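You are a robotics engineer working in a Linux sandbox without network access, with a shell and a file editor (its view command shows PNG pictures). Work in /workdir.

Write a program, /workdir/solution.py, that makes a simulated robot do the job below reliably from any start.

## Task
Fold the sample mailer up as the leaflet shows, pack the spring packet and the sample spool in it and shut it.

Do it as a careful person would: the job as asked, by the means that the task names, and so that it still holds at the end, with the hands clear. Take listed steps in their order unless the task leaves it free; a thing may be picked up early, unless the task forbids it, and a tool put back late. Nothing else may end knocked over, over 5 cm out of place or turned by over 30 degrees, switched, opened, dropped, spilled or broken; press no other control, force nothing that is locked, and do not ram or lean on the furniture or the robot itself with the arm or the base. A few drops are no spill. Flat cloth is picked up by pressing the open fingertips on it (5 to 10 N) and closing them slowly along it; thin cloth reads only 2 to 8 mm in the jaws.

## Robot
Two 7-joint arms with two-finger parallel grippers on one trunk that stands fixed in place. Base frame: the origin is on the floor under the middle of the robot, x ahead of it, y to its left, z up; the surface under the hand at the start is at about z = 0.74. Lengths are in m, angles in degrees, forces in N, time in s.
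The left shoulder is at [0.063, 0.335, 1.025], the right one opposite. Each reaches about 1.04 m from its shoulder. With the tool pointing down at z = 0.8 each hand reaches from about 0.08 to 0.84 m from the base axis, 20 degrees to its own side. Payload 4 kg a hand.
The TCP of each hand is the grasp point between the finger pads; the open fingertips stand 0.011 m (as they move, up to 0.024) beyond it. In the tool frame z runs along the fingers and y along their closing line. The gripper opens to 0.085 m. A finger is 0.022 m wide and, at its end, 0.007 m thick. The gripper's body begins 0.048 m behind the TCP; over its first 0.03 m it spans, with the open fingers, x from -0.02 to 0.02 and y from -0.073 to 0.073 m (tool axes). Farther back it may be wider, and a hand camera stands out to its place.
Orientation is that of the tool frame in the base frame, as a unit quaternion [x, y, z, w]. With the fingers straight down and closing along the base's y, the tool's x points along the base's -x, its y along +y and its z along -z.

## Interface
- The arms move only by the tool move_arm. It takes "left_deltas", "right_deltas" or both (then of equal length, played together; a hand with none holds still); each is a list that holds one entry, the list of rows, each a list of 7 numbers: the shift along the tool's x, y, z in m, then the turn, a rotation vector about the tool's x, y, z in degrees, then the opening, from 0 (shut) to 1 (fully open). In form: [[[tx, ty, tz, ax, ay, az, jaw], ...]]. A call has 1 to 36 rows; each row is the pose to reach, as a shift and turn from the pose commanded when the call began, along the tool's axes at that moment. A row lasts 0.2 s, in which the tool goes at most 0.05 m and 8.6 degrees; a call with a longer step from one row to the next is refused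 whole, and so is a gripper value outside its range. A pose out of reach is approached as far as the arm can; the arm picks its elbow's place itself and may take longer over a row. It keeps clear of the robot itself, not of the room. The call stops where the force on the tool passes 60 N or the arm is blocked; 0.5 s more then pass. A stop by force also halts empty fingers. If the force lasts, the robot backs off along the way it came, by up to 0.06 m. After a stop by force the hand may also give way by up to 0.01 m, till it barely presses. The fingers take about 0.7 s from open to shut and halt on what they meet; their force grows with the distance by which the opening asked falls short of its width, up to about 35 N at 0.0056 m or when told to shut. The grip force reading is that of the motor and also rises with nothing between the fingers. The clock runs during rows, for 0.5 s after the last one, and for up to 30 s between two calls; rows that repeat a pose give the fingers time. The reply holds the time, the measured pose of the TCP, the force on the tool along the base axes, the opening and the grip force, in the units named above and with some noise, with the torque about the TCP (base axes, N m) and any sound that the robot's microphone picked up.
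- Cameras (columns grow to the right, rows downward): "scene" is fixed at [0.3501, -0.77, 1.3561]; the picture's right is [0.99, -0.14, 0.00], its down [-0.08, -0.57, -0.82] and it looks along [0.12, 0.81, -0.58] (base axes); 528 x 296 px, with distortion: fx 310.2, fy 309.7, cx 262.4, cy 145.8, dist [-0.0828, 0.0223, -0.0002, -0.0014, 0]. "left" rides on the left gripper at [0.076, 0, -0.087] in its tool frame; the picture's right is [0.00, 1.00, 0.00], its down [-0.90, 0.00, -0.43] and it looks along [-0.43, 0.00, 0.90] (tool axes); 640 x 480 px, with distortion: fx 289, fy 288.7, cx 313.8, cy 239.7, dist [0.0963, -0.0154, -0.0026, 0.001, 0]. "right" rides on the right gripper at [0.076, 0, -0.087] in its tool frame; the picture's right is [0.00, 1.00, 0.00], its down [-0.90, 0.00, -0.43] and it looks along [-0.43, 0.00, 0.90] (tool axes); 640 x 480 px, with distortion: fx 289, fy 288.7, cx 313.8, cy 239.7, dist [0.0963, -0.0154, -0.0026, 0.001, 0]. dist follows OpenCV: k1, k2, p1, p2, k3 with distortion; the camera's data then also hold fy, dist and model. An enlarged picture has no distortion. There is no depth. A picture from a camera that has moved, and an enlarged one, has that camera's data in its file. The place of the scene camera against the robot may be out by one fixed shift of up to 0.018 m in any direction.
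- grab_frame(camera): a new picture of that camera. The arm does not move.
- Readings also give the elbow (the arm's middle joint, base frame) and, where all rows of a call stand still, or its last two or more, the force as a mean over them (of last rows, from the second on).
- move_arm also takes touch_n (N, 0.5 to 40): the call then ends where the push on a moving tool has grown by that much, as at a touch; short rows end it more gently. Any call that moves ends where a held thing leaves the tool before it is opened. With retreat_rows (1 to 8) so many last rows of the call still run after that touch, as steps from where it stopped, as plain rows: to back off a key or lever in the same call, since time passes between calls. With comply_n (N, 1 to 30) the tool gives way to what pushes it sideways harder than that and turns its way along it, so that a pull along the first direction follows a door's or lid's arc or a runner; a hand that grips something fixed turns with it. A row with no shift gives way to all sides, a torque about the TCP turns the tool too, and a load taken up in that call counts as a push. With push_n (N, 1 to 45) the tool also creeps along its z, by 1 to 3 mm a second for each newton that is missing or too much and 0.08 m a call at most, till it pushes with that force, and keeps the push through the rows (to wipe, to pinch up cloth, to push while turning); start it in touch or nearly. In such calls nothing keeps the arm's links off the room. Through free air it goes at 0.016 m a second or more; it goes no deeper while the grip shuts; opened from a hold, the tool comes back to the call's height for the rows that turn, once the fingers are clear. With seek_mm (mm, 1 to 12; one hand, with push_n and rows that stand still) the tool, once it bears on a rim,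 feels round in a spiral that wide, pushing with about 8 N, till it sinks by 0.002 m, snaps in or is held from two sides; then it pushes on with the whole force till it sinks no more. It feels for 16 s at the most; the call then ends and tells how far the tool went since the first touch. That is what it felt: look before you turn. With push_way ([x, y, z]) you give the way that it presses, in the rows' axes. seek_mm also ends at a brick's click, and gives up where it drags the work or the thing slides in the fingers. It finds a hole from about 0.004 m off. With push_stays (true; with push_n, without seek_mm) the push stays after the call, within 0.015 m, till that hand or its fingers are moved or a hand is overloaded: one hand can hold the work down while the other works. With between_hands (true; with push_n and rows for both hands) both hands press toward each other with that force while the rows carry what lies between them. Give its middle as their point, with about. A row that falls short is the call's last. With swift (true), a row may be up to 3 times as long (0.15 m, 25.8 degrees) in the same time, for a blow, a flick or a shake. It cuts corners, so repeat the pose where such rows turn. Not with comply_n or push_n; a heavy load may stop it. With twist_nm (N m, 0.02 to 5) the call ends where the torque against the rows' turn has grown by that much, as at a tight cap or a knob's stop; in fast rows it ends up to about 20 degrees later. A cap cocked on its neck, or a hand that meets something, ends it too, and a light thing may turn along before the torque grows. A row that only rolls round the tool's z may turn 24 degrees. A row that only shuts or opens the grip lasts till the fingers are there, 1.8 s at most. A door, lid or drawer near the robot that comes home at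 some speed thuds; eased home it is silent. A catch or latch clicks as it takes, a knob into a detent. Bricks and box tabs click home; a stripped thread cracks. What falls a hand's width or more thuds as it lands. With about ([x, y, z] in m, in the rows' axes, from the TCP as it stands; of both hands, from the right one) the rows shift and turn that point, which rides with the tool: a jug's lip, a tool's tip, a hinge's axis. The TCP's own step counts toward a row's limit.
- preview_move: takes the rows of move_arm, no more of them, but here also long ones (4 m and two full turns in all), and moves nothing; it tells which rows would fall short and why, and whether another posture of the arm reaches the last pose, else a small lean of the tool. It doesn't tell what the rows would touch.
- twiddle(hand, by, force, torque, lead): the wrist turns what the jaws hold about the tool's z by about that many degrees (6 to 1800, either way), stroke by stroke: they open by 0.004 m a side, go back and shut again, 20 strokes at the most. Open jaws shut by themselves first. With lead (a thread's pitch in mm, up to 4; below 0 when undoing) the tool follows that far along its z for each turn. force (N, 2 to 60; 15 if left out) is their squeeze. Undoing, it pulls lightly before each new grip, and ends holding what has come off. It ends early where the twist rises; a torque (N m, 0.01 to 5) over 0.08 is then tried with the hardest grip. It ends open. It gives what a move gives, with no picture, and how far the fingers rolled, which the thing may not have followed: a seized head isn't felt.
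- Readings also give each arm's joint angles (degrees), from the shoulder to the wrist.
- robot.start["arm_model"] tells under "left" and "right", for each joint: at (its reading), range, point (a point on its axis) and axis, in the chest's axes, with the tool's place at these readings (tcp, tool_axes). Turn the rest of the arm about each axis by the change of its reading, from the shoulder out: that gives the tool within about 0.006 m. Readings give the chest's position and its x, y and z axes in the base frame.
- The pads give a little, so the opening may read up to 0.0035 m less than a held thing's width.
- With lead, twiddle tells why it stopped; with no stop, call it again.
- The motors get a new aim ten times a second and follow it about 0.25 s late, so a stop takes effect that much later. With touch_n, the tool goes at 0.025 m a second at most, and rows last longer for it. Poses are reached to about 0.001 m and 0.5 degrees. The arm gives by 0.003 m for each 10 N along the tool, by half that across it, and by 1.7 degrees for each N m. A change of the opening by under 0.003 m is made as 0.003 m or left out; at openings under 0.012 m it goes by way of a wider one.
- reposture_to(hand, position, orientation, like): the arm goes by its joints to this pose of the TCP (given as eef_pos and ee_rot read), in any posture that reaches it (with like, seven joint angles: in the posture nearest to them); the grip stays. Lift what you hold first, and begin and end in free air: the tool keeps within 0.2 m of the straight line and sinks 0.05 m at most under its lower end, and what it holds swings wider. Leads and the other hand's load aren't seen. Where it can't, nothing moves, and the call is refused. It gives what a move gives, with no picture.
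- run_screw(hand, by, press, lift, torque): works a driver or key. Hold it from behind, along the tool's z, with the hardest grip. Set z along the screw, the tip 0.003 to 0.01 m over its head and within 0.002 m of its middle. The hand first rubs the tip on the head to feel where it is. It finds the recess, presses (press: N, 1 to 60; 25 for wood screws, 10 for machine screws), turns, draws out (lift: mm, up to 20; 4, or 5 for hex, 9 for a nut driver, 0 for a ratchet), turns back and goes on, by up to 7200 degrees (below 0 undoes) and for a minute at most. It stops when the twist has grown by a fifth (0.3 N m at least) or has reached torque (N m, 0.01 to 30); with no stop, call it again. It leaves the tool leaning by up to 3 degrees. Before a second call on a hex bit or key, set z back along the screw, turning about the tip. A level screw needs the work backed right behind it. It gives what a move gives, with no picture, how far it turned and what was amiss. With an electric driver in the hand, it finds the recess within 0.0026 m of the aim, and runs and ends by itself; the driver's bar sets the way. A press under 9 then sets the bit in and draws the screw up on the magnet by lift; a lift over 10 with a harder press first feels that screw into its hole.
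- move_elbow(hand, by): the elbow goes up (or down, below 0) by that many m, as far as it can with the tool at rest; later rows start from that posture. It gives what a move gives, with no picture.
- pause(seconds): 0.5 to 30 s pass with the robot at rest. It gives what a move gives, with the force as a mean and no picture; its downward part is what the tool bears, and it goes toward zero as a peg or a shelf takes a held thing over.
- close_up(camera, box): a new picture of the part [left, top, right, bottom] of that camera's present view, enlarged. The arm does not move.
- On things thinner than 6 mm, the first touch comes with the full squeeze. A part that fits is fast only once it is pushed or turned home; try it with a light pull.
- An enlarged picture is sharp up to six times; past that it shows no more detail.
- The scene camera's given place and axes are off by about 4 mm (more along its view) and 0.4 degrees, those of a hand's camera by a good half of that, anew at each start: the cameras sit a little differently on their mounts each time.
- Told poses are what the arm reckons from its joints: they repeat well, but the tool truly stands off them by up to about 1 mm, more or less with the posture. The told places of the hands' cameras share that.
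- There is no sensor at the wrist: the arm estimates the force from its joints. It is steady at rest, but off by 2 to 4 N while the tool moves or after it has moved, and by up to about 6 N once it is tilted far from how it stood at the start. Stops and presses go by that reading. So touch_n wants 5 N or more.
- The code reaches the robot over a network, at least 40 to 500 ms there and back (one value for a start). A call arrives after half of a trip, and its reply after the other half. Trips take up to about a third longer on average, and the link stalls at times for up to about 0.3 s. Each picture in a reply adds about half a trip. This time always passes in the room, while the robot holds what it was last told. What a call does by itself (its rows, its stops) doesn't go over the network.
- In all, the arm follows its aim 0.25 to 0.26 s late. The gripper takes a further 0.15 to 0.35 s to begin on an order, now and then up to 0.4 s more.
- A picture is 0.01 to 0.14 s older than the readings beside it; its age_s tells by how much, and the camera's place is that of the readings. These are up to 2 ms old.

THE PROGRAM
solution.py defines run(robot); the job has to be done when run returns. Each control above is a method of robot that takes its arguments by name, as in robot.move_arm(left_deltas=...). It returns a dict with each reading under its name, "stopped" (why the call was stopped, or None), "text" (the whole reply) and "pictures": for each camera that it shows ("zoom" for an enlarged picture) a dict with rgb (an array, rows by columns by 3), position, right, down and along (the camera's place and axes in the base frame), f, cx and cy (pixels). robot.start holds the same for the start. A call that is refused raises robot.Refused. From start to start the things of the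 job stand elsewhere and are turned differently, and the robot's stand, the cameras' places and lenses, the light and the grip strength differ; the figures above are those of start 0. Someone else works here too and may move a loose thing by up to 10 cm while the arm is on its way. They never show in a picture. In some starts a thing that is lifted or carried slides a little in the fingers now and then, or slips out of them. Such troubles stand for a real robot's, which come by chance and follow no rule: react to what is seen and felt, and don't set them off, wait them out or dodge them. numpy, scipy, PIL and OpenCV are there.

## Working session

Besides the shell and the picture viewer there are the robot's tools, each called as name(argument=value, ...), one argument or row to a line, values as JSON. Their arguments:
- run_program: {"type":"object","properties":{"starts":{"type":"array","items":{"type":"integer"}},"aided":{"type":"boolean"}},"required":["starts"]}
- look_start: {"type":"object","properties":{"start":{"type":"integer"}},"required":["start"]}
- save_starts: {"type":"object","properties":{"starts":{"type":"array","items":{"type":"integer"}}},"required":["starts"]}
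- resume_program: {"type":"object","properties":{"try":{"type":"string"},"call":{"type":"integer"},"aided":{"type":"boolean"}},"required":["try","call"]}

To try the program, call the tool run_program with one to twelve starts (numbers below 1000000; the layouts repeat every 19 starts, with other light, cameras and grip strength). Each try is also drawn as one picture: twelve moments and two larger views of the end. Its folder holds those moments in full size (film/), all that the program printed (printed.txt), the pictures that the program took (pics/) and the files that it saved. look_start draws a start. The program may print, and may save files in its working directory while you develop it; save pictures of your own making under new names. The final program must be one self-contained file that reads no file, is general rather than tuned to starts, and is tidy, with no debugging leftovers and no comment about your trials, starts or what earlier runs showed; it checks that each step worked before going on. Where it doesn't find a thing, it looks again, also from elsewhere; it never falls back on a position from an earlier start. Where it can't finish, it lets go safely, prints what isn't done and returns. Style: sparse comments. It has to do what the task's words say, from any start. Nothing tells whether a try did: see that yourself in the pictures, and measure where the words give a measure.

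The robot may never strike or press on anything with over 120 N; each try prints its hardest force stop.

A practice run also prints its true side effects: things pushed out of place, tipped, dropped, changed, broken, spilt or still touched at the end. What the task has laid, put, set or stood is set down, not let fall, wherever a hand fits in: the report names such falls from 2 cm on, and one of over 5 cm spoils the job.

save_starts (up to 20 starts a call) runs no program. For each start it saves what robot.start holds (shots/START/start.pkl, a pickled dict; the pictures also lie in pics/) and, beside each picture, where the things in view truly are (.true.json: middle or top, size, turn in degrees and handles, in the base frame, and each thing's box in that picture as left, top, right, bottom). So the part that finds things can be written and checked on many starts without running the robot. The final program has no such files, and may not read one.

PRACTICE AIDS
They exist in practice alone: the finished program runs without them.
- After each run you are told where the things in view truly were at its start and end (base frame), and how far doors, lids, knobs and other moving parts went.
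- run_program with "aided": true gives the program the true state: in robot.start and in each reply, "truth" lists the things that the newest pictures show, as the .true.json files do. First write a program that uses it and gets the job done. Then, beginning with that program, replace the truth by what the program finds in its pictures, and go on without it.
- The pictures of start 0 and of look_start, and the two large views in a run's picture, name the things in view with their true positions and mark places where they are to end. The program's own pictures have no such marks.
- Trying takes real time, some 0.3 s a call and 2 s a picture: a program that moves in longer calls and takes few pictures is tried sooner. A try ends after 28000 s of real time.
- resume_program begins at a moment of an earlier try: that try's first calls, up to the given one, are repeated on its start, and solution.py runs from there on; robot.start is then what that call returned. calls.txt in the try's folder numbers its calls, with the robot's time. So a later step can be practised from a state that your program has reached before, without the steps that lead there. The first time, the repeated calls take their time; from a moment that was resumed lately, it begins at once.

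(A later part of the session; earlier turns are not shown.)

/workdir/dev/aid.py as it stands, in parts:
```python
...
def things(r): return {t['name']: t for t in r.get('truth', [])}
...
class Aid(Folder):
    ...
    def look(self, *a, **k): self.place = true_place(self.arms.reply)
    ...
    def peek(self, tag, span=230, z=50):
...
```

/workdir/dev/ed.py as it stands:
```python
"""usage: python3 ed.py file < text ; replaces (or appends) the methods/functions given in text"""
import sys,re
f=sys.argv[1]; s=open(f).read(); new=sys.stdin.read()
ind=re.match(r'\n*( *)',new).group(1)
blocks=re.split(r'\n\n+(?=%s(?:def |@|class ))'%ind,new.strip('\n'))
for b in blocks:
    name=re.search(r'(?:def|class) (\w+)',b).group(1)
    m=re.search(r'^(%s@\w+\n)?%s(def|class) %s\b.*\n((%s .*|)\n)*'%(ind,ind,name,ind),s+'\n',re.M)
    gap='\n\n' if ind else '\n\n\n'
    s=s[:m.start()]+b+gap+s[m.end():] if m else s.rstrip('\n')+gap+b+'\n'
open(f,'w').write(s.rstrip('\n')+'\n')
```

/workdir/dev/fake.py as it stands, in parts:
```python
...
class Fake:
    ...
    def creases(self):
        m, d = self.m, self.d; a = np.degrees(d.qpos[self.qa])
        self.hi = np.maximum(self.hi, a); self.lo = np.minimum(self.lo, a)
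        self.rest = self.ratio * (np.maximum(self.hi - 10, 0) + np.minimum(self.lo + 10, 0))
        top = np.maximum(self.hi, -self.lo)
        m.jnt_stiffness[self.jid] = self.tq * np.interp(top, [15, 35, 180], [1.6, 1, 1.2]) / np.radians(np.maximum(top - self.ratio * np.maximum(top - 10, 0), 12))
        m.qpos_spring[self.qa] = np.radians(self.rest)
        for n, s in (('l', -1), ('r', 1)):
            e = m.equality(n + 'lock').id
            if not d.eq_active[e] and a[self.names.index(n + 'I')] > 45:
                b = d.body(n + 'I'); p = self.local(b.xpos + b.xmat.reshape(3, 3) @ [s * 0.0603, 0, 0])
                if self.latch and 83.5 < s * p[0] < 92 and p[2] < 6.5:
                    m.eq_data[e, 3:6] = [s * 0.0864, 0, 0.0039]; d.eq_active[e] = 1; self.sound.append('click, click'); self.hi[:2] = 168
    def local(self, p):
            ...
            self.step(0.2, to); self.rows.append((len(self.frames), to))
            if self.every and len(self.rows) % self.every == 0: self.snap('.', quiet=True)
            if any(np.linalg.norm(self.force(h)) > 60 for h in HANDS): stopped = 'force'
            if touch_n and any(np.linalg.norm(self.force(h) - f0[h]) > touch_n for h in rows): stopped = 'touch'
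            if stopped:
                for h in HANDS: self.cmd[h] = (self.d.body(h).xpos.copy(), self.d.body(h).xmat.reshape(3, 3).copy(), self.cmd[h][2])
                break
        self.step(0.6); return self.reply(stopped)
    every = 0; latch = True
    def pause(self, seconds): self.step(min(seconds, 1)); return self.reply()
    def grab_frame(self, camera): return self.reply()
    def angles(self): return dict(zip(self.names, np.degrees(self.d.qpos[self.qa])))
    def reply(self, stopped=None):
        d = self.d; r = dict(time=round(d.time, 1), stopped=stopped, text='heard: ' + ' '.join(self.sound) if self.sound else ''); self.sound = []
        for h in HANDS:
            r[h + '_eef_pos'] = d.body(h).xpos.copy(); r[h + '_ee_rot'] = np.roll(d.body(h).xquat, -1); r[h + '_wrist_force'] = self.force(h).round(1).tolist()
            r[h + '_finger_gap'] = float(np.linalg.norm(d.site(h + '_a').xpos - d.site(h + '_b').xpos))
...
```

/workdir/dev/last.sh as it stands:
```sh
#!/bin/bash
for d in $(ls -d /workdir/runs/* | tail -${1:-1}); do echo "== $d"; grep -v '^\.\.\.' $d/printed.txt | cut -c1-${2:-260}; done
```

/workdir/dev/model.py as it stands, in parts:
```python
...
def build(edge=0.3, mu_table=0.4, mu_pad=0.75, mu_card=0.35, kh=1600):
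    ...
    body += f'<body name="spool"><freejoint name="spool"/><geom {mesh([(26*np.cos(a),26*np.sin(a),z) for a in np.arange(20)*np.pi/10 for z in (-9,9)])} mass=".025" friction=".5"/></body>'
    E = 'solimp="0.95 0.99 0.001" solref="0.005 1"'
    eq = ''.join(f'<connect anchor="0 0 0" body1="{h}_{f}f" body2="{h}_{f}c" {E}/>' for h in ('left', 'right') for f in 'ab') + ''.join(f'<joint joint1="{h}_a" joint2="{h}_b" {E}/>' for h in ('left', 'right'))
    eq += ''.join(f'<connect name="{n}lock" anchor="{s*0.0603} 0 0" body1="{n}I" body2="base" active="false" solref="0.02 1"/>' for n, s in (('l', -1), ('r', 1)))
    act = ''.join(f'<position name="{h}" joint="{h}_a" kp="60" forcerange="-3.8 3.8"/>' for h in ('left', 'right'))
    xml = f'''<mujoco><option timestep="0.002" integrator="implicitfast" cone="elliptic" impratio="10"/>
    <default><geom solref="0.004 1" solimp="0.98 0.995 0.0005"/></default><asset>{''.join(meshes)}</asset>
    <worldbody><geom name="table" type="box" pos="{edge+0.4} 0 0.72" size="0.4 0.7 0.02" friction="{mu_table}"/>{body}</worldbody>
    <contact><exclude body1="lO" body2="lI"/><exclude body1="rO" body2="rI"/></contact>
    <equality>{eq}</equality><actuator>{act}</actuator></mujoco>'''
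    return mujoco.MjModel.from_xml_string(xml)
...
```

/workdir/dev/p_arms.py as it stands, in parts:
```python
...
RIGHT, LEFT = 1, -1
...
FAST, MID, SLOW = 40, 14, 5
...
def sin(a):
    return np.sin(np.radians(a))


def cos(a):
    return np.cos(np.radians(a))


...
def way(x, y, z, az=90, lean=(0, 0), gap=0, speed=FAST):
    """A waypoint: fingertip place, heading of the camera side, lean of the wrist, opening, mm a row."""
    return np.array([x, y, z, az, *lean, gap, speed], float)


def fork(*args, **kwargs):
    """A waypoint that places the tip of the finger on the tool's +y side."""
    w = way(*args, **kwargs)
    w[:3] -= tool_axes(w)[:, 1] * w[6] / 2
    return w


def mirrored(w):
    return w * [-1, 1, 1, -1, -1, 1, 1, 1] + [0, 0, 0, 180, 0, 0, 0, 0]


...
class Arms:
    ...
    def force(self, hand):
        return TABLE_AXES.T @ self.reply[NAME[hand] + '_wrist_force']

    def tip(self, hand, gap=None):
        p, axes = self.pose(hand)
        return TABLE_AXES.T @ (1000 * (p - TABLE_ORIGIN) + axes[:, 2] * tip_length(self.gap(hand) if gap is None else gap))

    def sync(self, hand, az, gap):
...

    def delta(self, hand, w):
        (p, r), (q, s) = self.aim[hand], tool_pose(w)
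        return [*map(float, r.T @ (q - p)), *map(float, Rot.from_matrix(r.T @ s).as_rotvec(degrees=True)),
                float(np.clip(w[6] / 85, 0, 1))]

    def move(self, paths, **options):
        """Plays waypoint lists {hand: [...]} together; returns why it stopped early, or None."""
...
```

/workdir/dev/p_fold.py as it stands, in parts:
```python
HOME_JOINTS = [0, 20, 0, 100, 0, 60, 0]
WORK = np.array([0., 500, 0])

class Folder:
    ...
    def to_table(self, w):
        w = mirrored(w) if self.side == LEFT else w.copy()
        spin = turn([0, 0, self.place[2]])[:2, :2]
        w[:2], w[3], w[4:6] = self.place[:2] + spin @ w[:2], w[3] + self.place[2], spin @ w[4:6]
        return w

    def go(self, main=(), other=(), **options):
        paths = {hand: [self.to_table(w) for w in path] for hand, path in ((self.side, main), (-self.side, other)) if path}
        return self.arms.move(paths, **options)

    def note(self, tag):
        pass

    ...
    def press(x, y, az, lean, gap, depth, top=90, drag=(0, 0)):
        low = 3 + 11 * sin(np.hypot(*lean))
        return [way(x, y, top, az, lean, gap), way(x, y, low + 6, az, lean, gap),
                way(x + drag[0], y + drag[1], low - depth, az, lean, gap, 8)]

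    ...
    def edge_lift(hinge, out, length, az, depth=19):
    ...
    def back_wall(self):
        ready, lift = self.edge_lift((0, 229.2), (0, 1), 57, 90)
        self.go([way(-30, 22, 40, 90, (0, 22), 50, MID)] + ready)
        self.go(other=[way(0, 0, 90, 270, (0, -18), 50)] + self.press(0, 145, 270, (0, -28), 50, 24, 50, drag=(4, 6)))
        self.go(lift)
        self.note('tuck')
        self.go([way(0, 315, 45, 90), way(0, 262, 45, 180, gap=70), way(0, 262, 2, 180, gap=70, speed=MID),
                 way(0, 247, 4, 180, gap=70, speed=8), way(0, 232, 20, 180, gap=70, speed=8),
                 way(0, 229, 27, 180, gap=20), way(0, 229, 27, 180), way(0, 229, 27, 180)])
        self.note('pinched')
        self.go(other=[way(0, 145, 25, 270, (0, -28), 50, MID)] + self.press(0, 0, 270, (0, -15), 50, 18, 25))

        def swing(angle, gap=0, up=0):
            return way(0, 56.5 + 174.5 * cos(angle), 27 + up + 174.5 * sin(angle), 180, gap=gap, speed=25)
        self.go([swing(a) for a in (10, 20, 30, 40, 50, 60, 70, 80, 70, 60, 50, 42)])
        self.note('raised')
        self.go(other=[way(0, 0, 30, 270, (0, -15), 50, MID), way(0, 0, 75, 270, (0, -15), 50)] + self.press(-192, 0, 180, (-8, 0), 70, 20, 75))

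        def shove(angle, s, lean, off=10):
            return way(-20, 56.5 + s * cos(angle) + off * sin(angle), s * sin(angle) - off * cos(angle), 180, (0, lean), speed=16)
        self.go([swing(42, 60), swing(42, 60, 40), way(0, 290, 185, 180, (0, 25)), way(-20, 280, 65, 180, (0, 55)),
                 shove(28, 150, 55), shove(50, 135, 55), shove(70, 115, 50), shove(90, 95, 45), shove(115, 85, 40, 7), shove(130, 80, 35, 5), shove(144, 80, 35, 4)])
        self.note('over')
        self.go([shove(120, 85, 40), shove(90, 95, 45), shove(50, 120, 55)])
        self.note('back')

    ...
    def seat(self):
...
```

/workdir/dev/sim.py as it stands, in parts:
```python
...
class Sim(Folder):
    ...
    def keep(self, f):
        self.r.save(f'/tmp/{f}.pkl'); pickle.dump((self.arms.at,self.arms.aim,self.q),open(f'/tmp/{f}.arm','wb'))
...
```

```bash
cd /workdir; grep -E "(F|B)=1[3-7][0-9]" runs/*/printed.txt | sed -E 's/\| qL.*//; s/_start/:/; s/\/printed.txt//' | cut -c6-200 | head -30; grep -E "'(F|B|front wall|back wall)': 1[3-7][0-9]" runs/*/printed.txt | cut -c6-200 | head
```

```text
016:1:push -22 30 t=57.6 F=142.0 lfe=-14.1 rfe=-14.1 ([0.382, -0.049, 0.741], -89.0, 0) FL [1.1, 1.7, 31.0] FR [-10.3, -1.3, 7.6]
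019:0:over t=48 F=139 lfe=-7 rfe=-7 off [-0.3  0.  -0. ] tilt 0 FL -8 -1 4 FR 15 -8 47 
019:0:over t=97 F=70 B=138 lbe=-3 rbe=-3 L=10 K=39 off [2.2 2.1 0.1] tilt 0 FL -4 -11 29 FR 5 -2 6 
```

```bash
cd /workdir; sed -n 8,16p runs/019_start0/calls.txt; grep -v '^\.\.\.' runs/019_start0/printed.txt | sed -E 's/\| qL.*//' | head -5 | cut -c1-150; sed -n '/^def run/,$p' runs/019_start0/solution.py
```

```text
8 33.1 s move_arm
9 38.2 s move_arm
10 43.5 s move_arm
11 47.5 s move_arm
12 50.1 s move_arm
13 51.4 s move_arm
14 54.6 s move_arm
15 58.2 s move_arm
16 64.0 s move_arm
seen 16 t=22  off [0. 0. 0.] tilt 0 FL 1 0 0 FR 0 -1 1 
caged t=26  off [-0.1 -0.2  0.1] tilt 0 FL -3 -1 6 FR 2 0 1 
turned t=30  off [ 14.1 -61.5  27.1] tilt 0 FL -2 2 6 FR 2 0 0 
free t=33  off [-0.6  0.6 -0.4] tilt 0 FL 2 3 1 FR 1 0 0 
lifted t=44 F=23 off [-0.   0.   0.1] tilt 0 FL 2 1 1 FR 15 -8 47 
def run(robot):
    S = Aid(robot); S.begin(); S.turn_blank(); S.note('free'); S.look(); S.front_wall(); S.look(); S.back_wall(); S.look(); S.turn_box(); S.look(); S.ear(1); S.note('e'); S.ear(-1); S.note('e')
    print('.'*2500)
```

```bash
cd /workdir/dev; cat > e9.py <<'EOF'
def run(robot):
    S = Aid(robot); S.side=RIGHT; S.look(); S.arms.sync(LEFT,180,0); S.note('start')
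    def at(y,z,v=5): return way(-30,y,z,270,(0,-18),0,v)
    S.go(other=[at(-25,48),at(-16,42)]); S.note('top')
    for y,z in ((-11,30),(-7,18),(-5,6),(-4,-6),(-4,-14)):
        S.go(other=[at(y,z)]*2); S.note(f'{z} {S.arms.tip(LEFT)[2]:.1f}')
    S.peek('pressed',150,10)
    S.go(other=[at(-10,30),at(-30,60),at(-70,85,14),at(-110,85,40)]); S.note('rest')
EOF
cat p_arms.py p_fold.py aid.py e9.py > ../solution.py
```

```text
(no output)
```

resume_program(
  try="019_start0",
  call=11,
  aided=true,
)

```text
start 0: the program ran to its end; ended at 61 s after 9 calls; force stops 2, the hardest at 68 N; side effects: sm box is still touched; picture: runs/031_start0/film.png
truly, at the start (base frame, m): sample mailer middle [0.497, 0.06, 0.741], turned 152.0 degrees; spring packet middle [0.429, -0.32, 0.749], turned 64.0 degrees; sample mailer inside top [0.495, 0.056, 0.743], turned 152.0 degrees; sample spool middle [0.4, 0.337, 0.749], turned -89.0 degrees; sample mailer left lid wing middle [0.509, -0.144, 0.741], turned to 0.0 degrees (shut 90.0, open 0.0); sample mailer right front ear middle [0.435, 0.19, 0.741], turned to -0.0 degrees (shut 90.0, open 0.0); sample mailer left back ear middle [0.559, -0.07, 0.741], turned to 0.0 degrees (shut 90.0, open 0.0); sample mailer lid middle [0.416, -0.095, 0.741], turned to -0.0 degrees (shut 90.0, open 0.0); sample mailer front wall middle [0.538, 0.138, 0.741], turned to 0.0 degrees (shut 90.0, open 0.0); sample mailer tuck flap middle [0.378, -0.168, 0.741], turned to -0.0 degrees (shut 90.0, open 0.0); sample mailer back wall middle [0.456, -0.018, 0.741], turned to -0.0 degrees (shut 90.0, open 0.0); sample mailer left outer wall middle [0.608, 0.002, 0.741], turned to -0.0 degrees (shut 90.0, open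 0.0); sample mailer left wall top middle [0.639, -0.014, 0.741], turned to 0.0 degrees (shut 90.0, open 0.0); sample mailer left inner wall middle [0.669, -0.03, 0.741], turned to 0.0 degrees (shut 90.0, open 0.0); sample mailer right outer wall middle [0.386, 0.118, 0.741], turned to -0.0 degrees (shut 90.0, open 0.0); sample mailer left front ear middle [0.639, 0.083, 0.741], turned to -0.0 degrees (shut 90.0, open 0.0)
truly, at the end (base frame, m): sample mailer middle [0.437, 0.045, 0.741], turned 179.0 degrees; spring packet middle [0.429, -0.32, 0.749], turned 64.0 degrees; sample mailer inside top [0.437, 0.041, 0.743], turned 179.0 degrees; sample spool middle [0.4, 0.337, 0.749], turned -89.0 degrees; sample mailer back wall middle [0.436, -0.043, 0.741], turned to -0.0 degrees (shut 90.0, open 0.0); sample mailer front wall middle [0.438, 0.099, 0.773], turned to 94.0 degrees (shut 90.0, open 0.0); sample mailer left outer wall middle [0.562, 0.043, 0.742], turned to 0.0 degrees (shut 90.0, open 0.0); sample mailer left back ear middle [0.551, -0.043, 0.742], turned to 0.0 degrees (shut 90.0, open 0.0); sample mailer left front ear middle [0.546, 0.115, 0.773], turned to -42.0 degrees (shut 90.0, open 0.0); sample mailer left wall top middle [0.597, 0.043, 0.742], turned to 0.0 degrees (shut 90.0, open 0.0); sample mailer lid middle [0.435, -0.13, 0.741], turned to 0.0 degrees (shut 90.0, open 0.0); sample mailer right back ear middle [0.321, -0.041, 0.742], turned to 0.0 degrees (shut 90.0, open 0.0); sample mailer right outer wall middle [0.312, 0.046, 0.742], turned to 0.0 degrees (shut 90.0, open 0.0); sample mailer right front ear middle [0.329, 0.117, 0.773], turned to -42.0 degrees (shut 90.0, open 0.0); sample mailer left inner wall middle [0.631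, 0.043, 0.742], turned to -0.0 degrees (shut 90.0, open 0.0); sample mailer left lid wing middle [0.541, -0.131, 0.742], turned to 0.0 degrees (shut 90.0, open 0.0)
truly, parts that move: sample mailer left lid wing turns from 90 (shut) to 0 (open) degrees: 0 at the start, 0 to 0 on the way, 0 at the end; sample mailer right front ear turns from 90 (shut) to 0 (open) degrees: -0 at the start, -78.8 to -0 on the way, -42 at the end; sample mailer left back ear turns from 90 (shut) to 0 (open) degrees: 0 at the start, 0 to 0 on the way, 0 at the end; sample mailer lid turns from 90 (shut) to 0 (open) degrees: -0 at the start, -0 to -0 on the way, 0 at the end; sample mailer front wall turns from 90 (shut) to 0 (open) degrees: 0 at the start, 0 to 162.1 on the way, 94 at the end; sample mailer tuck flap turns from 90 (shut) to 0 (open) degrees: -0 at the start, -0 to -0 on the way, 0 at the end; sample mailer back wall turns from 90 (shut) to 0 (open) degrees: -0 at the start, -0 to -0 on the way, -0 at the end; sample mailer left outer wall turns from 90 (shut) to 0 (open) degrees: -0 at the start, -0 to -0 on the way, 0 at the end
start t=48 F=139 lfe=-7 rfe=-7 off [0. 0. 0.]  FL -8 -1 4 FR 15 -8 47 g 0.0 53.2
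top t=50 F=140 lfe=-10 rfe=-10 off [0. 0. 0.]  FL -5 0 5 FR 15 -8 46 g 0.0 53.2
30 35.1 t=51 F=148 lfe=-31 rfe=-31 off [0. 0. 0.]  FL -5 -2 13 FR 15 -8 47 g 0.0 53.2
18 23.6 t=52 F=160 lfe=-75 rfe=-75 off [-0.   0.1 -0. ]  FL -4 -2 15 FR 15 -7 46 g 0.0 53.2
6 21.8 t=54 F=162 lfe=-79 rfe=-79 off [-0.   0.1 -0. ]  FL -9 -8 35 FR 15 -7 46 g 0.0 53.2
   ! 55.0 stopped in row 4 (left hand): the force on the tool passed its limit at 60 N (the readings are from after the stop); the commanded pose is now the measured one
-6 24.4 t=55 F=160 lfe=-73 rfe=-73 off [ 0.6  1.  -0.1]  FL -1 -3 6 FR 3 -3 6 g 0.0 48.8
   ! 57.1 stopped in row 8 (left hand): the force on the tool passed its limit at 68 N (the readings are from after the stop); the commanded pose is now the measured one
-14 24.4 t=57  off [ 1.1  1.4 -0.2]  FL -3 -2 10 FR 3 -3 4 g 0.0 49.9
pressed t=57  off [ 1.1  1.4 -0.2]  FL -3 -2 10 FR 3 -3 4 g 0.0 49.9
rest t=61 F=94 lfe=-42 rfe=-42 off [ 1.1  1.4 -0.2]  FL -1 1 0 FR 3 -3 4 g 0.0 49.9
```

```bash
cd /workdir/dev
cat > e9.py <<'EOF'
def run(robot):
    S = Aid(robot); S.side=RIGHT; S.look(); S.arms.sync(LEFT,180,0)
    A = lambda n='front wall': things(S.arms.reply)['sample mailer '+n]['now']
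    def at(a,s=52,v=14,off=5): return way(-30,-56.5-s*cos(a)-off*sin(a),1.4+s*sin(a)-off*cos(a),270,(0,-18),0,v)
    def wait(t): S.arms.reply=robot.pause(seconds=t)
    out=[at(120),at(95),at(60)]
    S.go(other=out); print('rest0',A())
    for a,t in ((137,0),(137,2),(137,8),(150,0),(150,2),(150,8),(160,3)):
        S.go(other=[at(95),at(120),at(a,v=8)])
        if t: wait(t)
        m=A(); e=A('right front ear'); f=S.arms.force(LEFT); z=S.arms.tip(LEFT)
        S.go(other=out); print(a,t,'max',m,'ear',e,'F',f,'tip',z,'rest',A(),'ear',A('right front ear'))
    wait(15); print('later',A())
    P=lambda x,y,z,v=14: way(x,y,z,270,(0,0),0,v)
    S.go(other=[P(-30,-130,90,40),P(125,-115,90,40),P(125,-115,30),P(125,-55,30),P(110,-30,30),P(80,-25,30)]); wait(3); m=A('right front ear')
    S.go(other=[P(135,-40,30),P(135,-40,90)]); print('ear',m,A('right front ear'))
    S.go(other=[P(-30,-35,90),P(-30,-35,45),P(-30,-75,38),P(-30,-100,15)]); wait(3); m=A()
    S.go(other=[P(-30,-75,38),P(-30,-35,45),P(-30,-35,90)]); print('back',m,A())
EOF
cat p_arms.py p_fold.py aid.py e9.py > ../solution.py
```

```text
(no output)
```

resume_program(
  try="019_start0",
  call=11,
  aided=true,
)

```text
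start 0: the program ran to its end; ended at 144 s after 27 calls; force stops 0; side effects: sm box is still touched; picture: runs/032_start0/film.png
truly, at the start (base frame, m): sample mailer middle [0.497, 0.06, 0.741], turned 152.0 degrees; spring packet middle [0.429, -0.32, 0.749], turned 64.0 degrees; sample mailer inside top [0.495, 0.056, 0.743], turned 152.0 degrees; sample spool middle [0.4, 0.337, 0.749], turned -89.0 degrees; sample mailer left lid wing middle [0.509, -0.144, 0.741], turned to 0.0 degrees (shut 90.0, open 0.0); sample mailer right front ear middle [0.435, 0.19, 0.741], turned to -0.0 degrees (shut 90.0, open 0.0); sample mailer left back ear middle [0.559, -0.07, 0.741], turned to 0.0 degrees (shut 90.0, open 0.0); sample mailer lid middle [0.416, -0.095, 0.741], turned to -0.0 degrees (shut 90.0, open 0.0); sample mailer front wall middle [0.538, 0.138, 0.741], turned to 0.0 degrees (shut 90.0, open 0.0); sample mailer tuck flap middle [0.378, -0.168, 0.741], turned to -0.0 degrees (shut 90.0, open 0.0); sample mailer back wall middle [0.456, -0.018, 0.741], turned to -0.0 degrees (shut 90.0, open 0.0); sample mailer left outer wall middle [0.608, 0.002, 0.741], turned to -0.0 degrees (shut 90.0, open 0.0); sample mailer left wall top middle [0.639, -0.014, 0.741], turned to 0.0 degrees (shut 90.0, open 0.0); sample mailer left inner wall middle [0.669, -0.03, 0.741], turned to 0.0 degrees (shut 90.0, open 0.0); sample mailer right outer wall middle [0.386, 0.118, 0.741], turned to -0.0 degrees (shut 90.0, open 0.0); sample mailer left front ear middle [0.639, 0.083, 0.741], turned to -0.0 degrees (shut 90.0, open 0.0)
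truly, at the end (base frame, m): sample mailer middle [0.451, 0.048, 0.741], turned -173.0 degrees; spring packet middle [0.429, -0.32, 0.749], turned 64.0 degrees; sample mailer inside top [0.451, 0.044, 0.743], turned -173.0 degrees; sample spool middle [0.4, 0.337, 0.749], turned -89.0 degrees; sample mailer back wall middle [0.462, -0.04, 0.741], turned to 0.0 degrees (shut 90.0, open 0.0); sample mailer front wall middle [0.441, 0.129, 0.76], turned to 36.5 degrees (shut 90.0, open 0.0); sample mailer left outer wall middle [0.575, 0.063, 0.742], turned to 0.3 degrees (shut 90.0, open 0.0); sample mailer left back ear middle [0.576, -0.024, 0.742], turned to 0.4 degrees (shut 90.0, open 0.0); sample mailer left front ear middle [0.555, 0.143, 0.758], turned to -3.5 degrees (shut 90.0, open 0.0); sample mailer left wall top middle [0.609, 0.068, 0.742], turned to 0.0 degrees (shut 90.0, open 0.0); sample mailer right outer wall middle [0.327, 0.032, 0.742], turned to 0.2 degrees (shut 90.0, open 0.0); sample mailer right back ear middle [0.347, -0.052, 0.742], turned to 0.1 degrees (shut 90.0, open 0.0); sample mailer right front ear middle [0.336, 0.104, 0.774], turned to 46.2 degrees (shut 90.0, open 0.0); sample mailer lid middle [0.472, -0.125, 0.742], turned to 0.0 degrees (shut 90.0, open 0.0); sample mailer left lid wing middle [0.577, -0.113, 0.742], turned to 0.4 degrees (shut 90.0, open 0.0); sample mailer left inner wall middle [0.643, 0.072, 0.742], turned to -0.0 degrees (shut 90.0, open 0.0)
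truly, parts that move: sample mailer left lid wing turns from 90 (shut) to 0 (open) degrees: 0 at the start, 0 to 0.4 on the way, 0.4 at the end; sample mailer right front ear turns from 90 (shut) to 0 (open) degrees: -0 at the start, -69.9 to 84.3 on the way, 46.2 at the end; sample mailer left back ear turns from 90 (shut) to 0 (open) degrees: 0 at the start, 0 to 0.4 on the way, 0.4 at the end; sample mailer lid turns from 90 (shut) to 0 (open) degrees: -0 at the start, -0 to -0 on the way, 0 at the end; sample mailer front wall turns from 90 (shut) to 0 (open) degrees: 0 at the start, 0 to 158.5 on the way, 36.5 at the end; sample mailer tuck flap turns from 90 (shut) to 0 (open) degrees: -0 at the start, -0 to -0 on the way, -0 at the end; sample mailer back wall turns from 90 (shut) to 0 (open) degrees: -0 at the start, -0 to -0 on the way, 0 at the end; sample mailer left outer wall turns from 90 (shut) to 0 (open) degrees: -0 at the start, -0 to 0.4 on the way, 0.3 at the end
rest0 74.0
137 0 max 140.2 ear -9.2 F [-8.9 -0.7  5.7] tip [-65.7 466.3  39.8] rest 74.4 ear -1.0
137 2 max 141.0 ear -12.7 F [-2.9 -0.8  3.1] tip [-62.9 466.4  40. ] rest 80.8 ear -1.0
137 8 max 140.6 ear -11.7 F [-3.5  2.3  4.2] tip [-62.9 466.6  40.4] rest 83.4 ear -1.1
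150 0 max 147.0 ear -25.3 F [-13.8  -3.5   8.6] tip [-61.6 466.3  33.4] rest 84.7 ear -10.7
150 2 max 150.1 ear -40.5 F [-3.9  0.9  5.7] tip [-56.5 467.2  31.8] rest 87.9 ear -17.8
150 8 max 151.0 ear -44.9 F [-4.1  0.3  5.7] tip [-56.3 466.8  31. ] rest 90.1 ear -23.2
160 3 max 158.5 ear -69.9 F [-6.   1.2  7.8] tip [-52.3 467.5  24.2] rest 93.8 ear -36.8
later 93.7
ear 84.3 46.6
back 11.2 36.5
```

```bash
cd /workdir/dev
cp p_fold.py p_fold_anchor.py; sed -n '/def roll/,/^$/p' p_fold_old.py; sed -n '/def roll/,/^    def /p' ../runs/023_start0/solution.py | head -20;  grep -v '^\.\.\.' ../runs/023_start0/printed.txt | sed -E 's/\| qL.*//; s/(lfe|rfe|lbe|rbe|K)=[0-9]+ //g' | tail -7 | cut -c1-130
```

```text
    def roll(self):
        def at(x, z, lean, gap, speed=8):
            return way(x - gap / 2 * cos(lean), 0, z + gap / 2 * sin(lean), 270, (lean, 0), gap, speed)
        self.go([at(150, 90, 40, 0, MID), at(115, 96, 40, 0, MID), at(145, 59, 40, 56, MID), at(120, 57, 40, 56)])
        self.note('break')
        self.go([at(95, 50, 40, 56)])
        self.note('flat')
        self.go([at(94, 46, 25, 44, 4)])
        self.note('down')
        self.go([at(94, 36, 10, 36, 4)])
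        self.note('down')
        self.go([at(94.5, 27, 0, 22, 4)])
        self.note('down')
        self.go([at(94.5, 25, 0, 8, 1)])
        self.note('shut')

    def roll(self):
        def at(x, z, lean, gap, speed=8):
            return way(x - gap / 2 * cos(lean), 0, z + gap / 2 * sin(lean), 270, (lean, 0), gap, speed)
        self.go([at(150, 90, 40, 0, MID), at(115, 96, 40, 0, MID), at(145, 59, 40, 56, MID), at(120, 57, 40, 56)])
        self.note('break')
        self.go([at(95, 50, 40, 56)])
        self.note('flat')
        self.go([at(94, 46, 25, 44, 4)])
        self.note('down')
        self.go([at(94, 36, 10, 36, 4)])
        self.note('down')
        self.go([at(94.5, 27, 0, 22, 4)])
        self.note('down')
        self.go([at(94.5, 25, 0, 8, 1)])
        self.note('shut')

    def home(self, hand):
down t=194 F=92 lO=90 lT=68 lI=24 rT=1 off [0.3 0.6 0.5] tilt 0 FL -4 -1 9 FR 2 0 22 
down t=196 F=91 lO=90 lT=68 lI=63 rT=1 off [0.3 0.6 0.5] tilt 0 FL -2 0 6 FR -1 2 23 
   ! 197.9 stopped in row 4 (left hand): the held thing left the tool; the commanded pose is now the measured one
down t=199 F=88 lO=89 lT=67 lI=94 rT=1 off [0.7 0.6 0.4] tilt 0 FL 1 1 4 FR 0 -1 3 
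shut t=202 F=88 lO=90 lT=66 lI=114 rT=1 off [0.9 0.5 0.2] tilt 0 FL 1 -1 4 FR 1 -1 3 
squeeze t=208 F=88 lO=90 lT=66 lI=114 rT=1 off [0.9 0.5 0.2] tilt 0 FL 2 0 4 FR 0 -1 2 
open t=210 F=88 lO=89 lT=58 lI=102 rT=1 off [0.9 0.5 0.2] tilt 0 FL 2 0 2 FR 0 -1 3 
```

```bash
cd /workdir/dev; cat > rm.py <<'EOF'
import sys,re
f=sys.argv[1]; s=open(f).read()+'\n'
for n in sys.argv[2:]:
    s,k=re.subn(r'(?m)^(    @\w+\n)?    def %s\(.*\n((     .*|)\n)*'%n,'',s); assert k==1,n
open(f,'w').write(s.rstrip('\n')+'\n')
EOF
python3 rm.py p_fold.py swap anchor clamp_back
python3 ed.py p_fold.py <<'EOF'
    @staticmethod
    def on_wall(end, angle, s=52, lean=18, off=5, speed=MID):
        return way(-25, end * (56.5 + s * cos(angle) + off * sin(angle)), 1.4 + s * sin(angle) - off * cos(angle),
                   225 - 45 * end, (0, end * lean), speed=speed)

    def front_wall(self):
        ready, lift = self.edge_lift((-30, -56.5), (0, -1), 63, 270)
        self.go(self.press(-30, 22, 90, (0, 22), 50, 26, drag=(4, -6)), ready)
        self.go(other=lift)
        self.note('lifted')
        self.go(other=[way(-30, y, z, 270, (0, -18), speed=v) for y, z, v in ((-132, 5, MID), (-110, 18, 8), (-72, 34, MID))]
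                + [self.on_wall(-1, 120), self.on_wall(-1, OVERBEND, speed=8)])
        self.arms.wait(5)
        self.note('over')
        self.go(other=[self.on_wall(-1, a) for a in (120, 95, 70)] + [way(-30, -110, 85, 270, (0, -18))])
        self.note('front')

    @staticmethod
    def front_hold(gap=0, up=0, tilt=0):
        return way(-40 - 0.45 * up - 0.6 * tilt, -58.3, 33 + up + 0.8 * tilt, 180, (-25 - tilt, -3), gap, 25)

    def turn_box(self):
        self.go([way(-20, 200, 130, 180, (0, 40))],
                [way(-192, 0, 30, 180, (-8, 0), 70, MID), way(-170, -20, 90, 180, (0, 0), 50), self.front_hold(50, 55), self.front_hold(50)] + [self.front_hold()] * 3)
        begin, path = self.place.copy(), []
        for k in range(1, 13):
            self.place = begin + (WORK - begin) * k / 12
            path.append(self.to_table(self.front_hold()))
        self.arms.move({-self.side: path})
        self.note('turned')

    def raise_side(self, hold):
        def at(x, z, lean, speed=MID):
            return way(x, 0, z, 270, (lean, 0), 0, speed)
        self.go([at(255, 60, 55, FAST), at(245, 11, 55, FAST)], [hold(9)])
        self.go([at(213, 9, 55)])
        self.note('under')
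        self.go(other=[hold(0)])
        self.go([at(95 + s * cos(a) + 7 * sin(a), s * sin(a) - 6 * cos(a), 50) for a, s in ((20, 112), (40, 112), (60, 105), (75, 100))])

    def roll(self):
        def at(x, z, lean, gap, speed=4):
            return fork(x, -4, z, 270, (lean, -5), gap, speed)
        self.go([at(104, 94, 40, 50, 10), at(84, 91, 40, 50, 8), at(72, 79, 35, 50), at(69, 66, 30, 45), at(69, 56, 30, 45)])
        self.note('flat')
        self.go([at(62, 51, 25, 42), at(62, 40, 10, 35), at(68, 25, 0, 27), at(62, 10, 0, 33)])
        self.note('down')
        self.seat()

    def first_side(self):
        self.ear(1)
        self.ear(-1)
        self.raise_side(lambda tilt: self.front_hold(tilt=tilt))
        self.roll()

    def second_side(self):
        def hold(tilt):
            return way(-90 - tilt / 5, -8, 8, -90, (-tilt, -5), 0, 8)
        self.side = -self.side
        self.go([mirrored(w) for w in [self.front_hold(30)] * 3 + [self.front_hold(30, 55)]] + [way(200, -90, 100, 90, (30, 0), 44), way(200, -110, 50, 180, (70, 0), 44)], [hold(0)])
        self.note('free')
        self.ear(-1)
        self.ear(1)
        self.raise_side(hold)
        self.roll()

    def ear(self, end):
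        def at(x, y, gap, speed=FAST):
            return way(x, end * y, 32, 180, (70, 0), gap, speed)
        self.go([at(175, 122, 44), at(116, 122, 44), at(116, 58, 44, 10), at(68, 57, 44, 10)] + [at(68, 56, 12)] * 3)
        self.note('ear')
        self.go([at(72, 56, 44), at(120, 58, 44, MID), at(175, 58, 44)])
EOF
python3 - <<'EOF'
s=open('p_fold.py').read()
a=s.index("        def shove(angle"); b=s.index("        self.note('back')")
s=s[:a].rstrip('\n')+'''
        self.go([swing(42, 60), swing(42, 60, 40), way(0, 290, 185, 180, (0, 25)), way(-25, 280, 65, 180, (0, 55))]
                + [self.on_wall(1, *k, speed=16) for k in ((28, 150, 55, 10), (50, 135, 55, 10), (70, 110, 50, 10), (90, 80, 45, 8), (120, 52, 30))]
                + [self.on_wall(1, OVERBEND, speed=8)])
        self.arms.wait(5)
        self.note('over')
        self.go([self.on_wall(1, 120, 52, 30), self.on_wall(1, 90, 70, 45, 10), self.on_wall(1, 50, 120, 55)])
'''+s[b:]
s=s.replace("WORK = np","OVERBEND = 148\nWORK = np")
open('p_fold.py','w').write(s)
s=open('p_arms.py').read()
s=s.replace('''    def delta(self''','''    def wait(self, seconds):
        self.reply = self.robot.pause(seconds=seconds)

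    def delta(self''')
open('p_arms.py','w').write(s)
s=open('fake.py').read()
s=s.replace("self.rest = self.ratio * (np.maximum(self.hi - 10, 0) + np.minimum(self.lo + 10, 0))","self.rest = self.ratio * (np.maximum(self.hi - 10, 0) + np.minimum(self.lo + 10, 0) * (self.hi < 30)); self.rest[:2] = np.where(self.hi[:2] > 130, self.walls, self.rest[:2])").replace("; self.hi[:2] = 168","").replace("every = 0; latch = True","every = 0; latch = True; walls = (87, 87)")
open('fake.py','w').write(s)
s=open('model.py').read()
s=s.replace('''<contact><exclude''','''<contact>{''.join(f'<exclude body1="{n}{e}" body2="base"/>' for n in 'lr' for e in ('fe','be'))}<exclude''')
open('model.py','w').write(s)
EOF
cat > t2.py <<'EOF'
exec(open('sim.py').read())
S=Sim(box=(0.43,0.045,180),mu_card=0.6,mu_pad=0.9); S.front_wall(); S.look(); S.back_wall(); S.keep('walls'); S.look(); S.turn_box(); S.keep('turned'); S.first_side(); S.keep('one'); S.second_side(); S.keep('two')
EOF
python3 t2.py 2>&1 | grep -v '^ ' | sed -E 's/(K)=[0-9]+ //g; s/tilt 0//' | cut -c1-200
```

```text
lifted t=10 F=26 off [ 0.1 -0.  -0. ]  peak 43 hands 62 arms 157  
over t=15 F=145 lfe=-6 rfe=-6 off [ 0.1 -0.1 -0. ]  peak 43 hands 15 arms 170  
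front t=17 F=87 off [ 0.1 -0.1 -0. ]  peak 42 hands 21 arms 182  
tuck t=30 F=87 off [-0.6 -0.4  0. ]  peak 43 hands 73 arms 192  
pinched t=36 F=87 off [-0.3 -0.6  0. ]  peak 40 hands 19 arms 151  
raised t=44 F=87 B=41 L=1 off [-1.5 -0.4 -0. ]  peak 30 hands 20 arms 148  
over t=59 F=87 B=143 lbe=-4 rbe=-4 off [ 0.4 -0.4 -0.1]  peak 32 hands 34 arms 129  
back t=62 F=87 B=87 off [ 0.4 -0.4 -0.1]  peak 32 hands 38 arms 151  
turned t=72 F=87 B=87 off [-0.4 -0.1  0.4]  peak 14 hands 999 arms 366  
ear t=79 F=89 B=101 rbe=34 lO=1 rO=-5 rT=2 rI=1 off [-16.6  -3.9   4. ] tilt 1 peak 34 hands 999 arms 469  
ear t=86 F=87 B=87 rfe=162 rbe=14 off [-3.4 -0.9  0.3]  peak 24 hands 999 arms 496  
under t=93 F=85 B=86 rfe=84 rbe=14 lO=1 off [-8.4 -0.4  0.6] tilt 3 peak 11 hands 999 arms 499  
flat t=101 F=87 B=87 rfe=84 rbe=14 rT=34 rI=2 off [-3.2  0.3  0.7]  peak 8 hands 999 arms 342  
down t=104 F=87 B=87 rfe=84 rbe=14 rT=34 rI=2 off [-3.2  0.2  0.7]  peak 0 hands 60 arms 168  
seat t=107 F=87 B=87 rfe=85 rbe=14 rT=34 rI=2 off [-3.2  0.1  0.6]  peak 0 hands 61 arms 169  
seat t=109 F=87 B=87 rfe=89 rbe=14 rT=34 rI=2 off [-1.8  0.1  0.6]  peak 9 hands 68 arms 179  
seat t=118 F=87 B=87 rfe=85 rbe=14 rT=34 rI=2 off [-2.8 -0.1  0.5]  peak 21 hands 63 arms 173  
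seat t=120 F=87 B=87 rfe=89 rbe=14 rT=34 rI=2 off [-1.5 -0.1  0.5]  peak 9 hands 69 arms 179  
seat t=130 F=87 B=87 rfe=85 rbe=14 rT=34 rI=2 off [-2.6 -0.1  0.5]  peak 21 hands 63 arms 173  
Traceback (most recent call last):
Failed: the tabs of a side wall did not click home
```

```bash
cd /workdir/dev; python3 ed.py p_fold.py <<'EOF'
    def ear(self, end):
        def at(x, y, gap=50, speed=FAST, z=20):
            return way(x, end * (y + gap / 2), z, 180, (60, 0), gap, speed)
        self.go([at(170, 100, z=30), at(128, 100), at(128, 55, speed=10), at(116, 32, speed=8), at(88, 22, speed=8), at(66, 32, speed=8, z=24)] + [at(66, 50, 12, z=24)] * 3)
        self.note('ear')
        self.go([at(70, 34, z=26), at(120, 34, speed=MID, z=30), at(170, 34, z=30)])
EOF
cat > t3.py <<'EOF'
exec(open('sim.py').read())
Fake.walls=eval(sys.argv[2]) if sys.argv[2:] else (87,87)
S=Sim('turned',mu_card=0.6,mu_pad=0.9); S.place=WORK+(eval(sys.argv[1]) if sys.argv[1:] else 0); S.first_side(); S.keep('one'); S.second_side(); S.keep('two')
EOF
python3 t3.py 2>&1 | grep -v '^ ' | sed -E 's/(K)=[0-9]+ //g; s/tilt 0//' | cut -c1-200
```

```text
ear t=8 F=90 B=97 rbe=174 L=2 rW=2 off [-0.9  1.8  0.9] tilt 3 peak 12 hands 999 arms 466  
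ear t=17 F=87 B=87 rfe=167 rbe=91 off [ 0.  -1.1  0.2]  peak 5 hands 999 arms 457  
under t=23 F=84 B=86 rfe=87 rbe=91 rO=2 rT=1 rI=1 off [-7.6 -0.4  0.6] tilt 3 peak 10 hands 999 arms 460  
flat t=31 F=88 B=87 rfe=87 rbe=91 rO=46 rT=105 rI=2 off [-7.4 -1.2  0.8]  peak 41 hands 999 arms 342  
down t=33 F=88 B=88 rfe=137 rbe=140 rO=64 rT=85 rI=29 off [-8.  -1.2  0.8]  peak 65 hands 84 arms 172  
seat t=38 F=88 B=87 rfe=100 rbe=107 rO=66 rT=88 rI=24 off [-5.1 -0.7  0.7]  peak 61 hands 83 arms 183  
seat t=42 F=88 B=88 rfe=86 rbe=90 rO=60 rT=68 rI=50 off [-4.1 -0.6  0.7]  peak 61 hands 84 arms 182  
seat t=47 F=88 B=88 rfe=115 rbe=119 rO=61 rT=71 rI=46 off [-4.  -0.5  0.6]  peak 60 hands 84 arms 179  
seat t=51 F=88 B=88 rfe=92 rbe=95 rO=59 rT=66 rI=52 off [-4.  -0.5  0.6]  peak 61 hands 84 arms 182  
seat t=56 F=88 B=88 rfe=122 rbe=126 rO=60 rT=70 rI=48 off [-4.  -0.5  0.6]  peak 63 hands 84 arms 178  
Traceback (most recent call last):
Failed: the tabs of a side wall did not click home
```

```bash
cd /workdir/dev; cat > t6.py <<'EOF'
exec(open('sim.py').read())
S=Sim('turned',mu_card=0.6,mu_pad=0.9); S.place=WORK.copy()
S.ear(1); S.ear(-1)
def at(x, z, lean, speed=MID): return way(x, 0, z, 270, (lean, 0), 0, speed)
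S.go([at(255, 60, 55, FAST)]); S.note('a')
S.go([at(245, 11, 55, FAST)], [S.front_hold(tilt=9)]); S.note('b')
EOF
python3 t6.py | cut -c1-250
```

```text
ear t=8 F=90 B=97 rbe=174 L=2 rW=2 K=44 off [-0.9  1.8  0.9] tilt 3 peak 12 hands 999 arms 466  
      now F/L.a_pad:35 F/L.b_pad:33 rW/R.cam:1 rbe/R.b_pad:3 | was rbe/R.b_finger:12 rbe/R.b_pad:8
ear t=17 F=87 B=87 rfe=167 rbe=91 K=44 off [ 0.  -1.1  0.2] tilt 0 peak 5 hands 999 arms 457  
      now F/L.a_pad:33 F/L.b_pad:34 F/R.b_pad:1 rfe/R.a_pad:2 | was rW/R.cam:1 rbe/R.b_pad:3 rfe/R.a_finger:2
a t=22 F=87 B=87 rfe=87 rbe=91 K=44 off [-0.6 -0.3  0.5] tilt 0 peak 2 hands 999 arms 460  
      now F/L.a_pad:34 F/L.b_pad:34 | was rfe/R.a_pad:2
b t=23 F=87 B=87 rfe=87 rbe=91 lO=3 lT=1 lI=1 K=44 off [-2.9 -0.2  0.4] tilt 5 peak 5 hands 999 arms 645  
      now F/L.a_pad:34 F/L.b_pad:34 lO/lbe:1 | was 
```

```bash
cd /workdir/dev; python3 ed.py p_fold.py <<'EOF'
    def ear(self, end):
        def at(x, y, gap=50, speed=FAST, z=20):
            return way(x, end * (y + gap / 2), z, 180, (40 + z, 0), gap, speed)
        self.go([at(170, 100, z=30), at(128, 100), at(128, 55, speed=10), at(116, 34, speed=8), at(92, 26, speed=8, z=24), at(68, 32, speed=8, z=31)] + [at(68, 52, 12, z=31)] * 3)
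        self.note('ear')
        self.go([at(72, 34, z=31), at(120, 34, speed=MID, z=30), at(170, 34, z=30)])

    @staticmethod
    def front_hold(gap=0, back=0, up=0):
        return way(-40 - 0.45 * back, -58.3, 33 + back + up, 180, (-25 - up / 10, -3), gap, 25)

    def raise_side(self, hold):
        def at(x, y, z, lean, speed=MID):
            return way(x, y, z, 270, (lean, 0), 0, speed)
        self.go([at(255, -20, 60, 55, FAST), at(245, -20, 11, 55, FAST)], [hold(1)])
        self.go([at(208, -20, 9, 55)])
        self.note('under')
        self.go(other=[hold(0)])
        self.go([at(95 + s * cos(a) + 7 * sin(a), a / 5 - 20, s * sin(a) - 6 * cos(a), 50) for a, s in ((20, 112), (40, 112), (60, 105), (75, 100))])

    def first_side(self):
        self.ear(1)
        self.ear(-1)
        self.raise_side(lambda tilted: self.front_hold(up=28 * tilted))
        self.roll()
EOF
sed -i 's/def hold(tilt):/def hold(tilted):/; s/way(-90 - tilt \/ 5, -8, 8, -90, (-tilt, -5), 0, 8)/way(-90 - 2 * tilted, -8, 9 + 2 * tilted, -90, (-9 * tilted, -5), 0, 8)/' p_fold.py
python3 t3.py 2>&1 | grep -v '^ ' | sed -E 's/(K)=[0-9]+ //g; s/tilt 0//' | cut -c1-200
```

```text
ear t=8 F=87 B=87 rbe=162 off [-2.6  1.2  1.3] tilt 1 peak 11 hands 999 arms 469  
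ear t=17 F=87 B=87 rfe=165 rbe=84 lO=1 off [ 0.5 -1.9 -0.1] tilt 1 peak 6 hands 999 arms 498  
under t=23 F=76 B=85 rfe=86 rbe=84 rO=3 rT=3 rI=3 off [-9.  -2.8  0.4] tilt 12 peak 11 hands 999 arms 503  
flat t=31 F=87 B=86 rfe=89 rbe=89 rO=88 rT=103 rI=8 off [-3.5  0.6  1. ]  peak 12 hands 999 arms 342  
down t=34 F=87 B=87 rfe=89 rbe=89 rO=89 rT=104 rI=55 off [-2.3  0.   0.7]  peak 12 hands 61 arms 168  
seat t=37 F=88 B=87 rfe=89 rbe=89 rO=89 rT=87 rI=94 off [-1.4 -1.6  0. ]  peak 4 hands 61 arms 169 LOCK 
free t=44 F=88 B=87 rfe=89 rbe=89 rO=89 rT=91 rI=90 off [-1.3 -1.7 -0.1]  peak 3 hands 67 arms 178 LOCK 
ear t=50 F=88 B=87 lfe=164 rfe=89 rbe=89 rO=89 rT=92 rI=89 off [ 0.3 -3.4  0.4]  peak 6 hands 999 arms 414 LOCK 
ear t=58 F=87 B=84 lfe=85 rfe=89 lbe=165 rbe=89 rO=89 rT=93 rI=88 off [ 0.4 -0.6 -0.5]  peak 5 hands 999 arms 421 LOCK 
under t=65 F=87 B=86 lfe=85 rfe=89 lbe=86 rbe=89 rO=89 rT=92 rI=88 off [ 1.5 -3.   0.4] tilt 8 peak 3 hands 999 arms 429 LOCK 
flat t=73 F=87 B=87 lfe=89 rfe=89 lbe=89 rbe=89 lO=90 lT=105 lI=6 rO=90 rT=93 rI=88 off [ 1.3 -1.6 -0.2]  peak 7 hands 999 arms 249 LOCK 
down t=76 F=87 B=87 lfe=89 rfe=89 lbe=89 rbe=89 lO=89 lT=104 lI=54 rO=89 rT=93 rI=88 off [ 0.2 -1.7 -0.2]  peak 13 hands 38 arms 74 LOCK 
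seat t=79 F=87 B=87 lfe=89 rfe=89 lbe=89 rbe=89 lO=89 lT=78 lI=101 rO=89 rT=93 rI=88 off [ 0.4 -3.1  0.2]  peak 5 hands 40 arms 75 LOCKLOCK 
```

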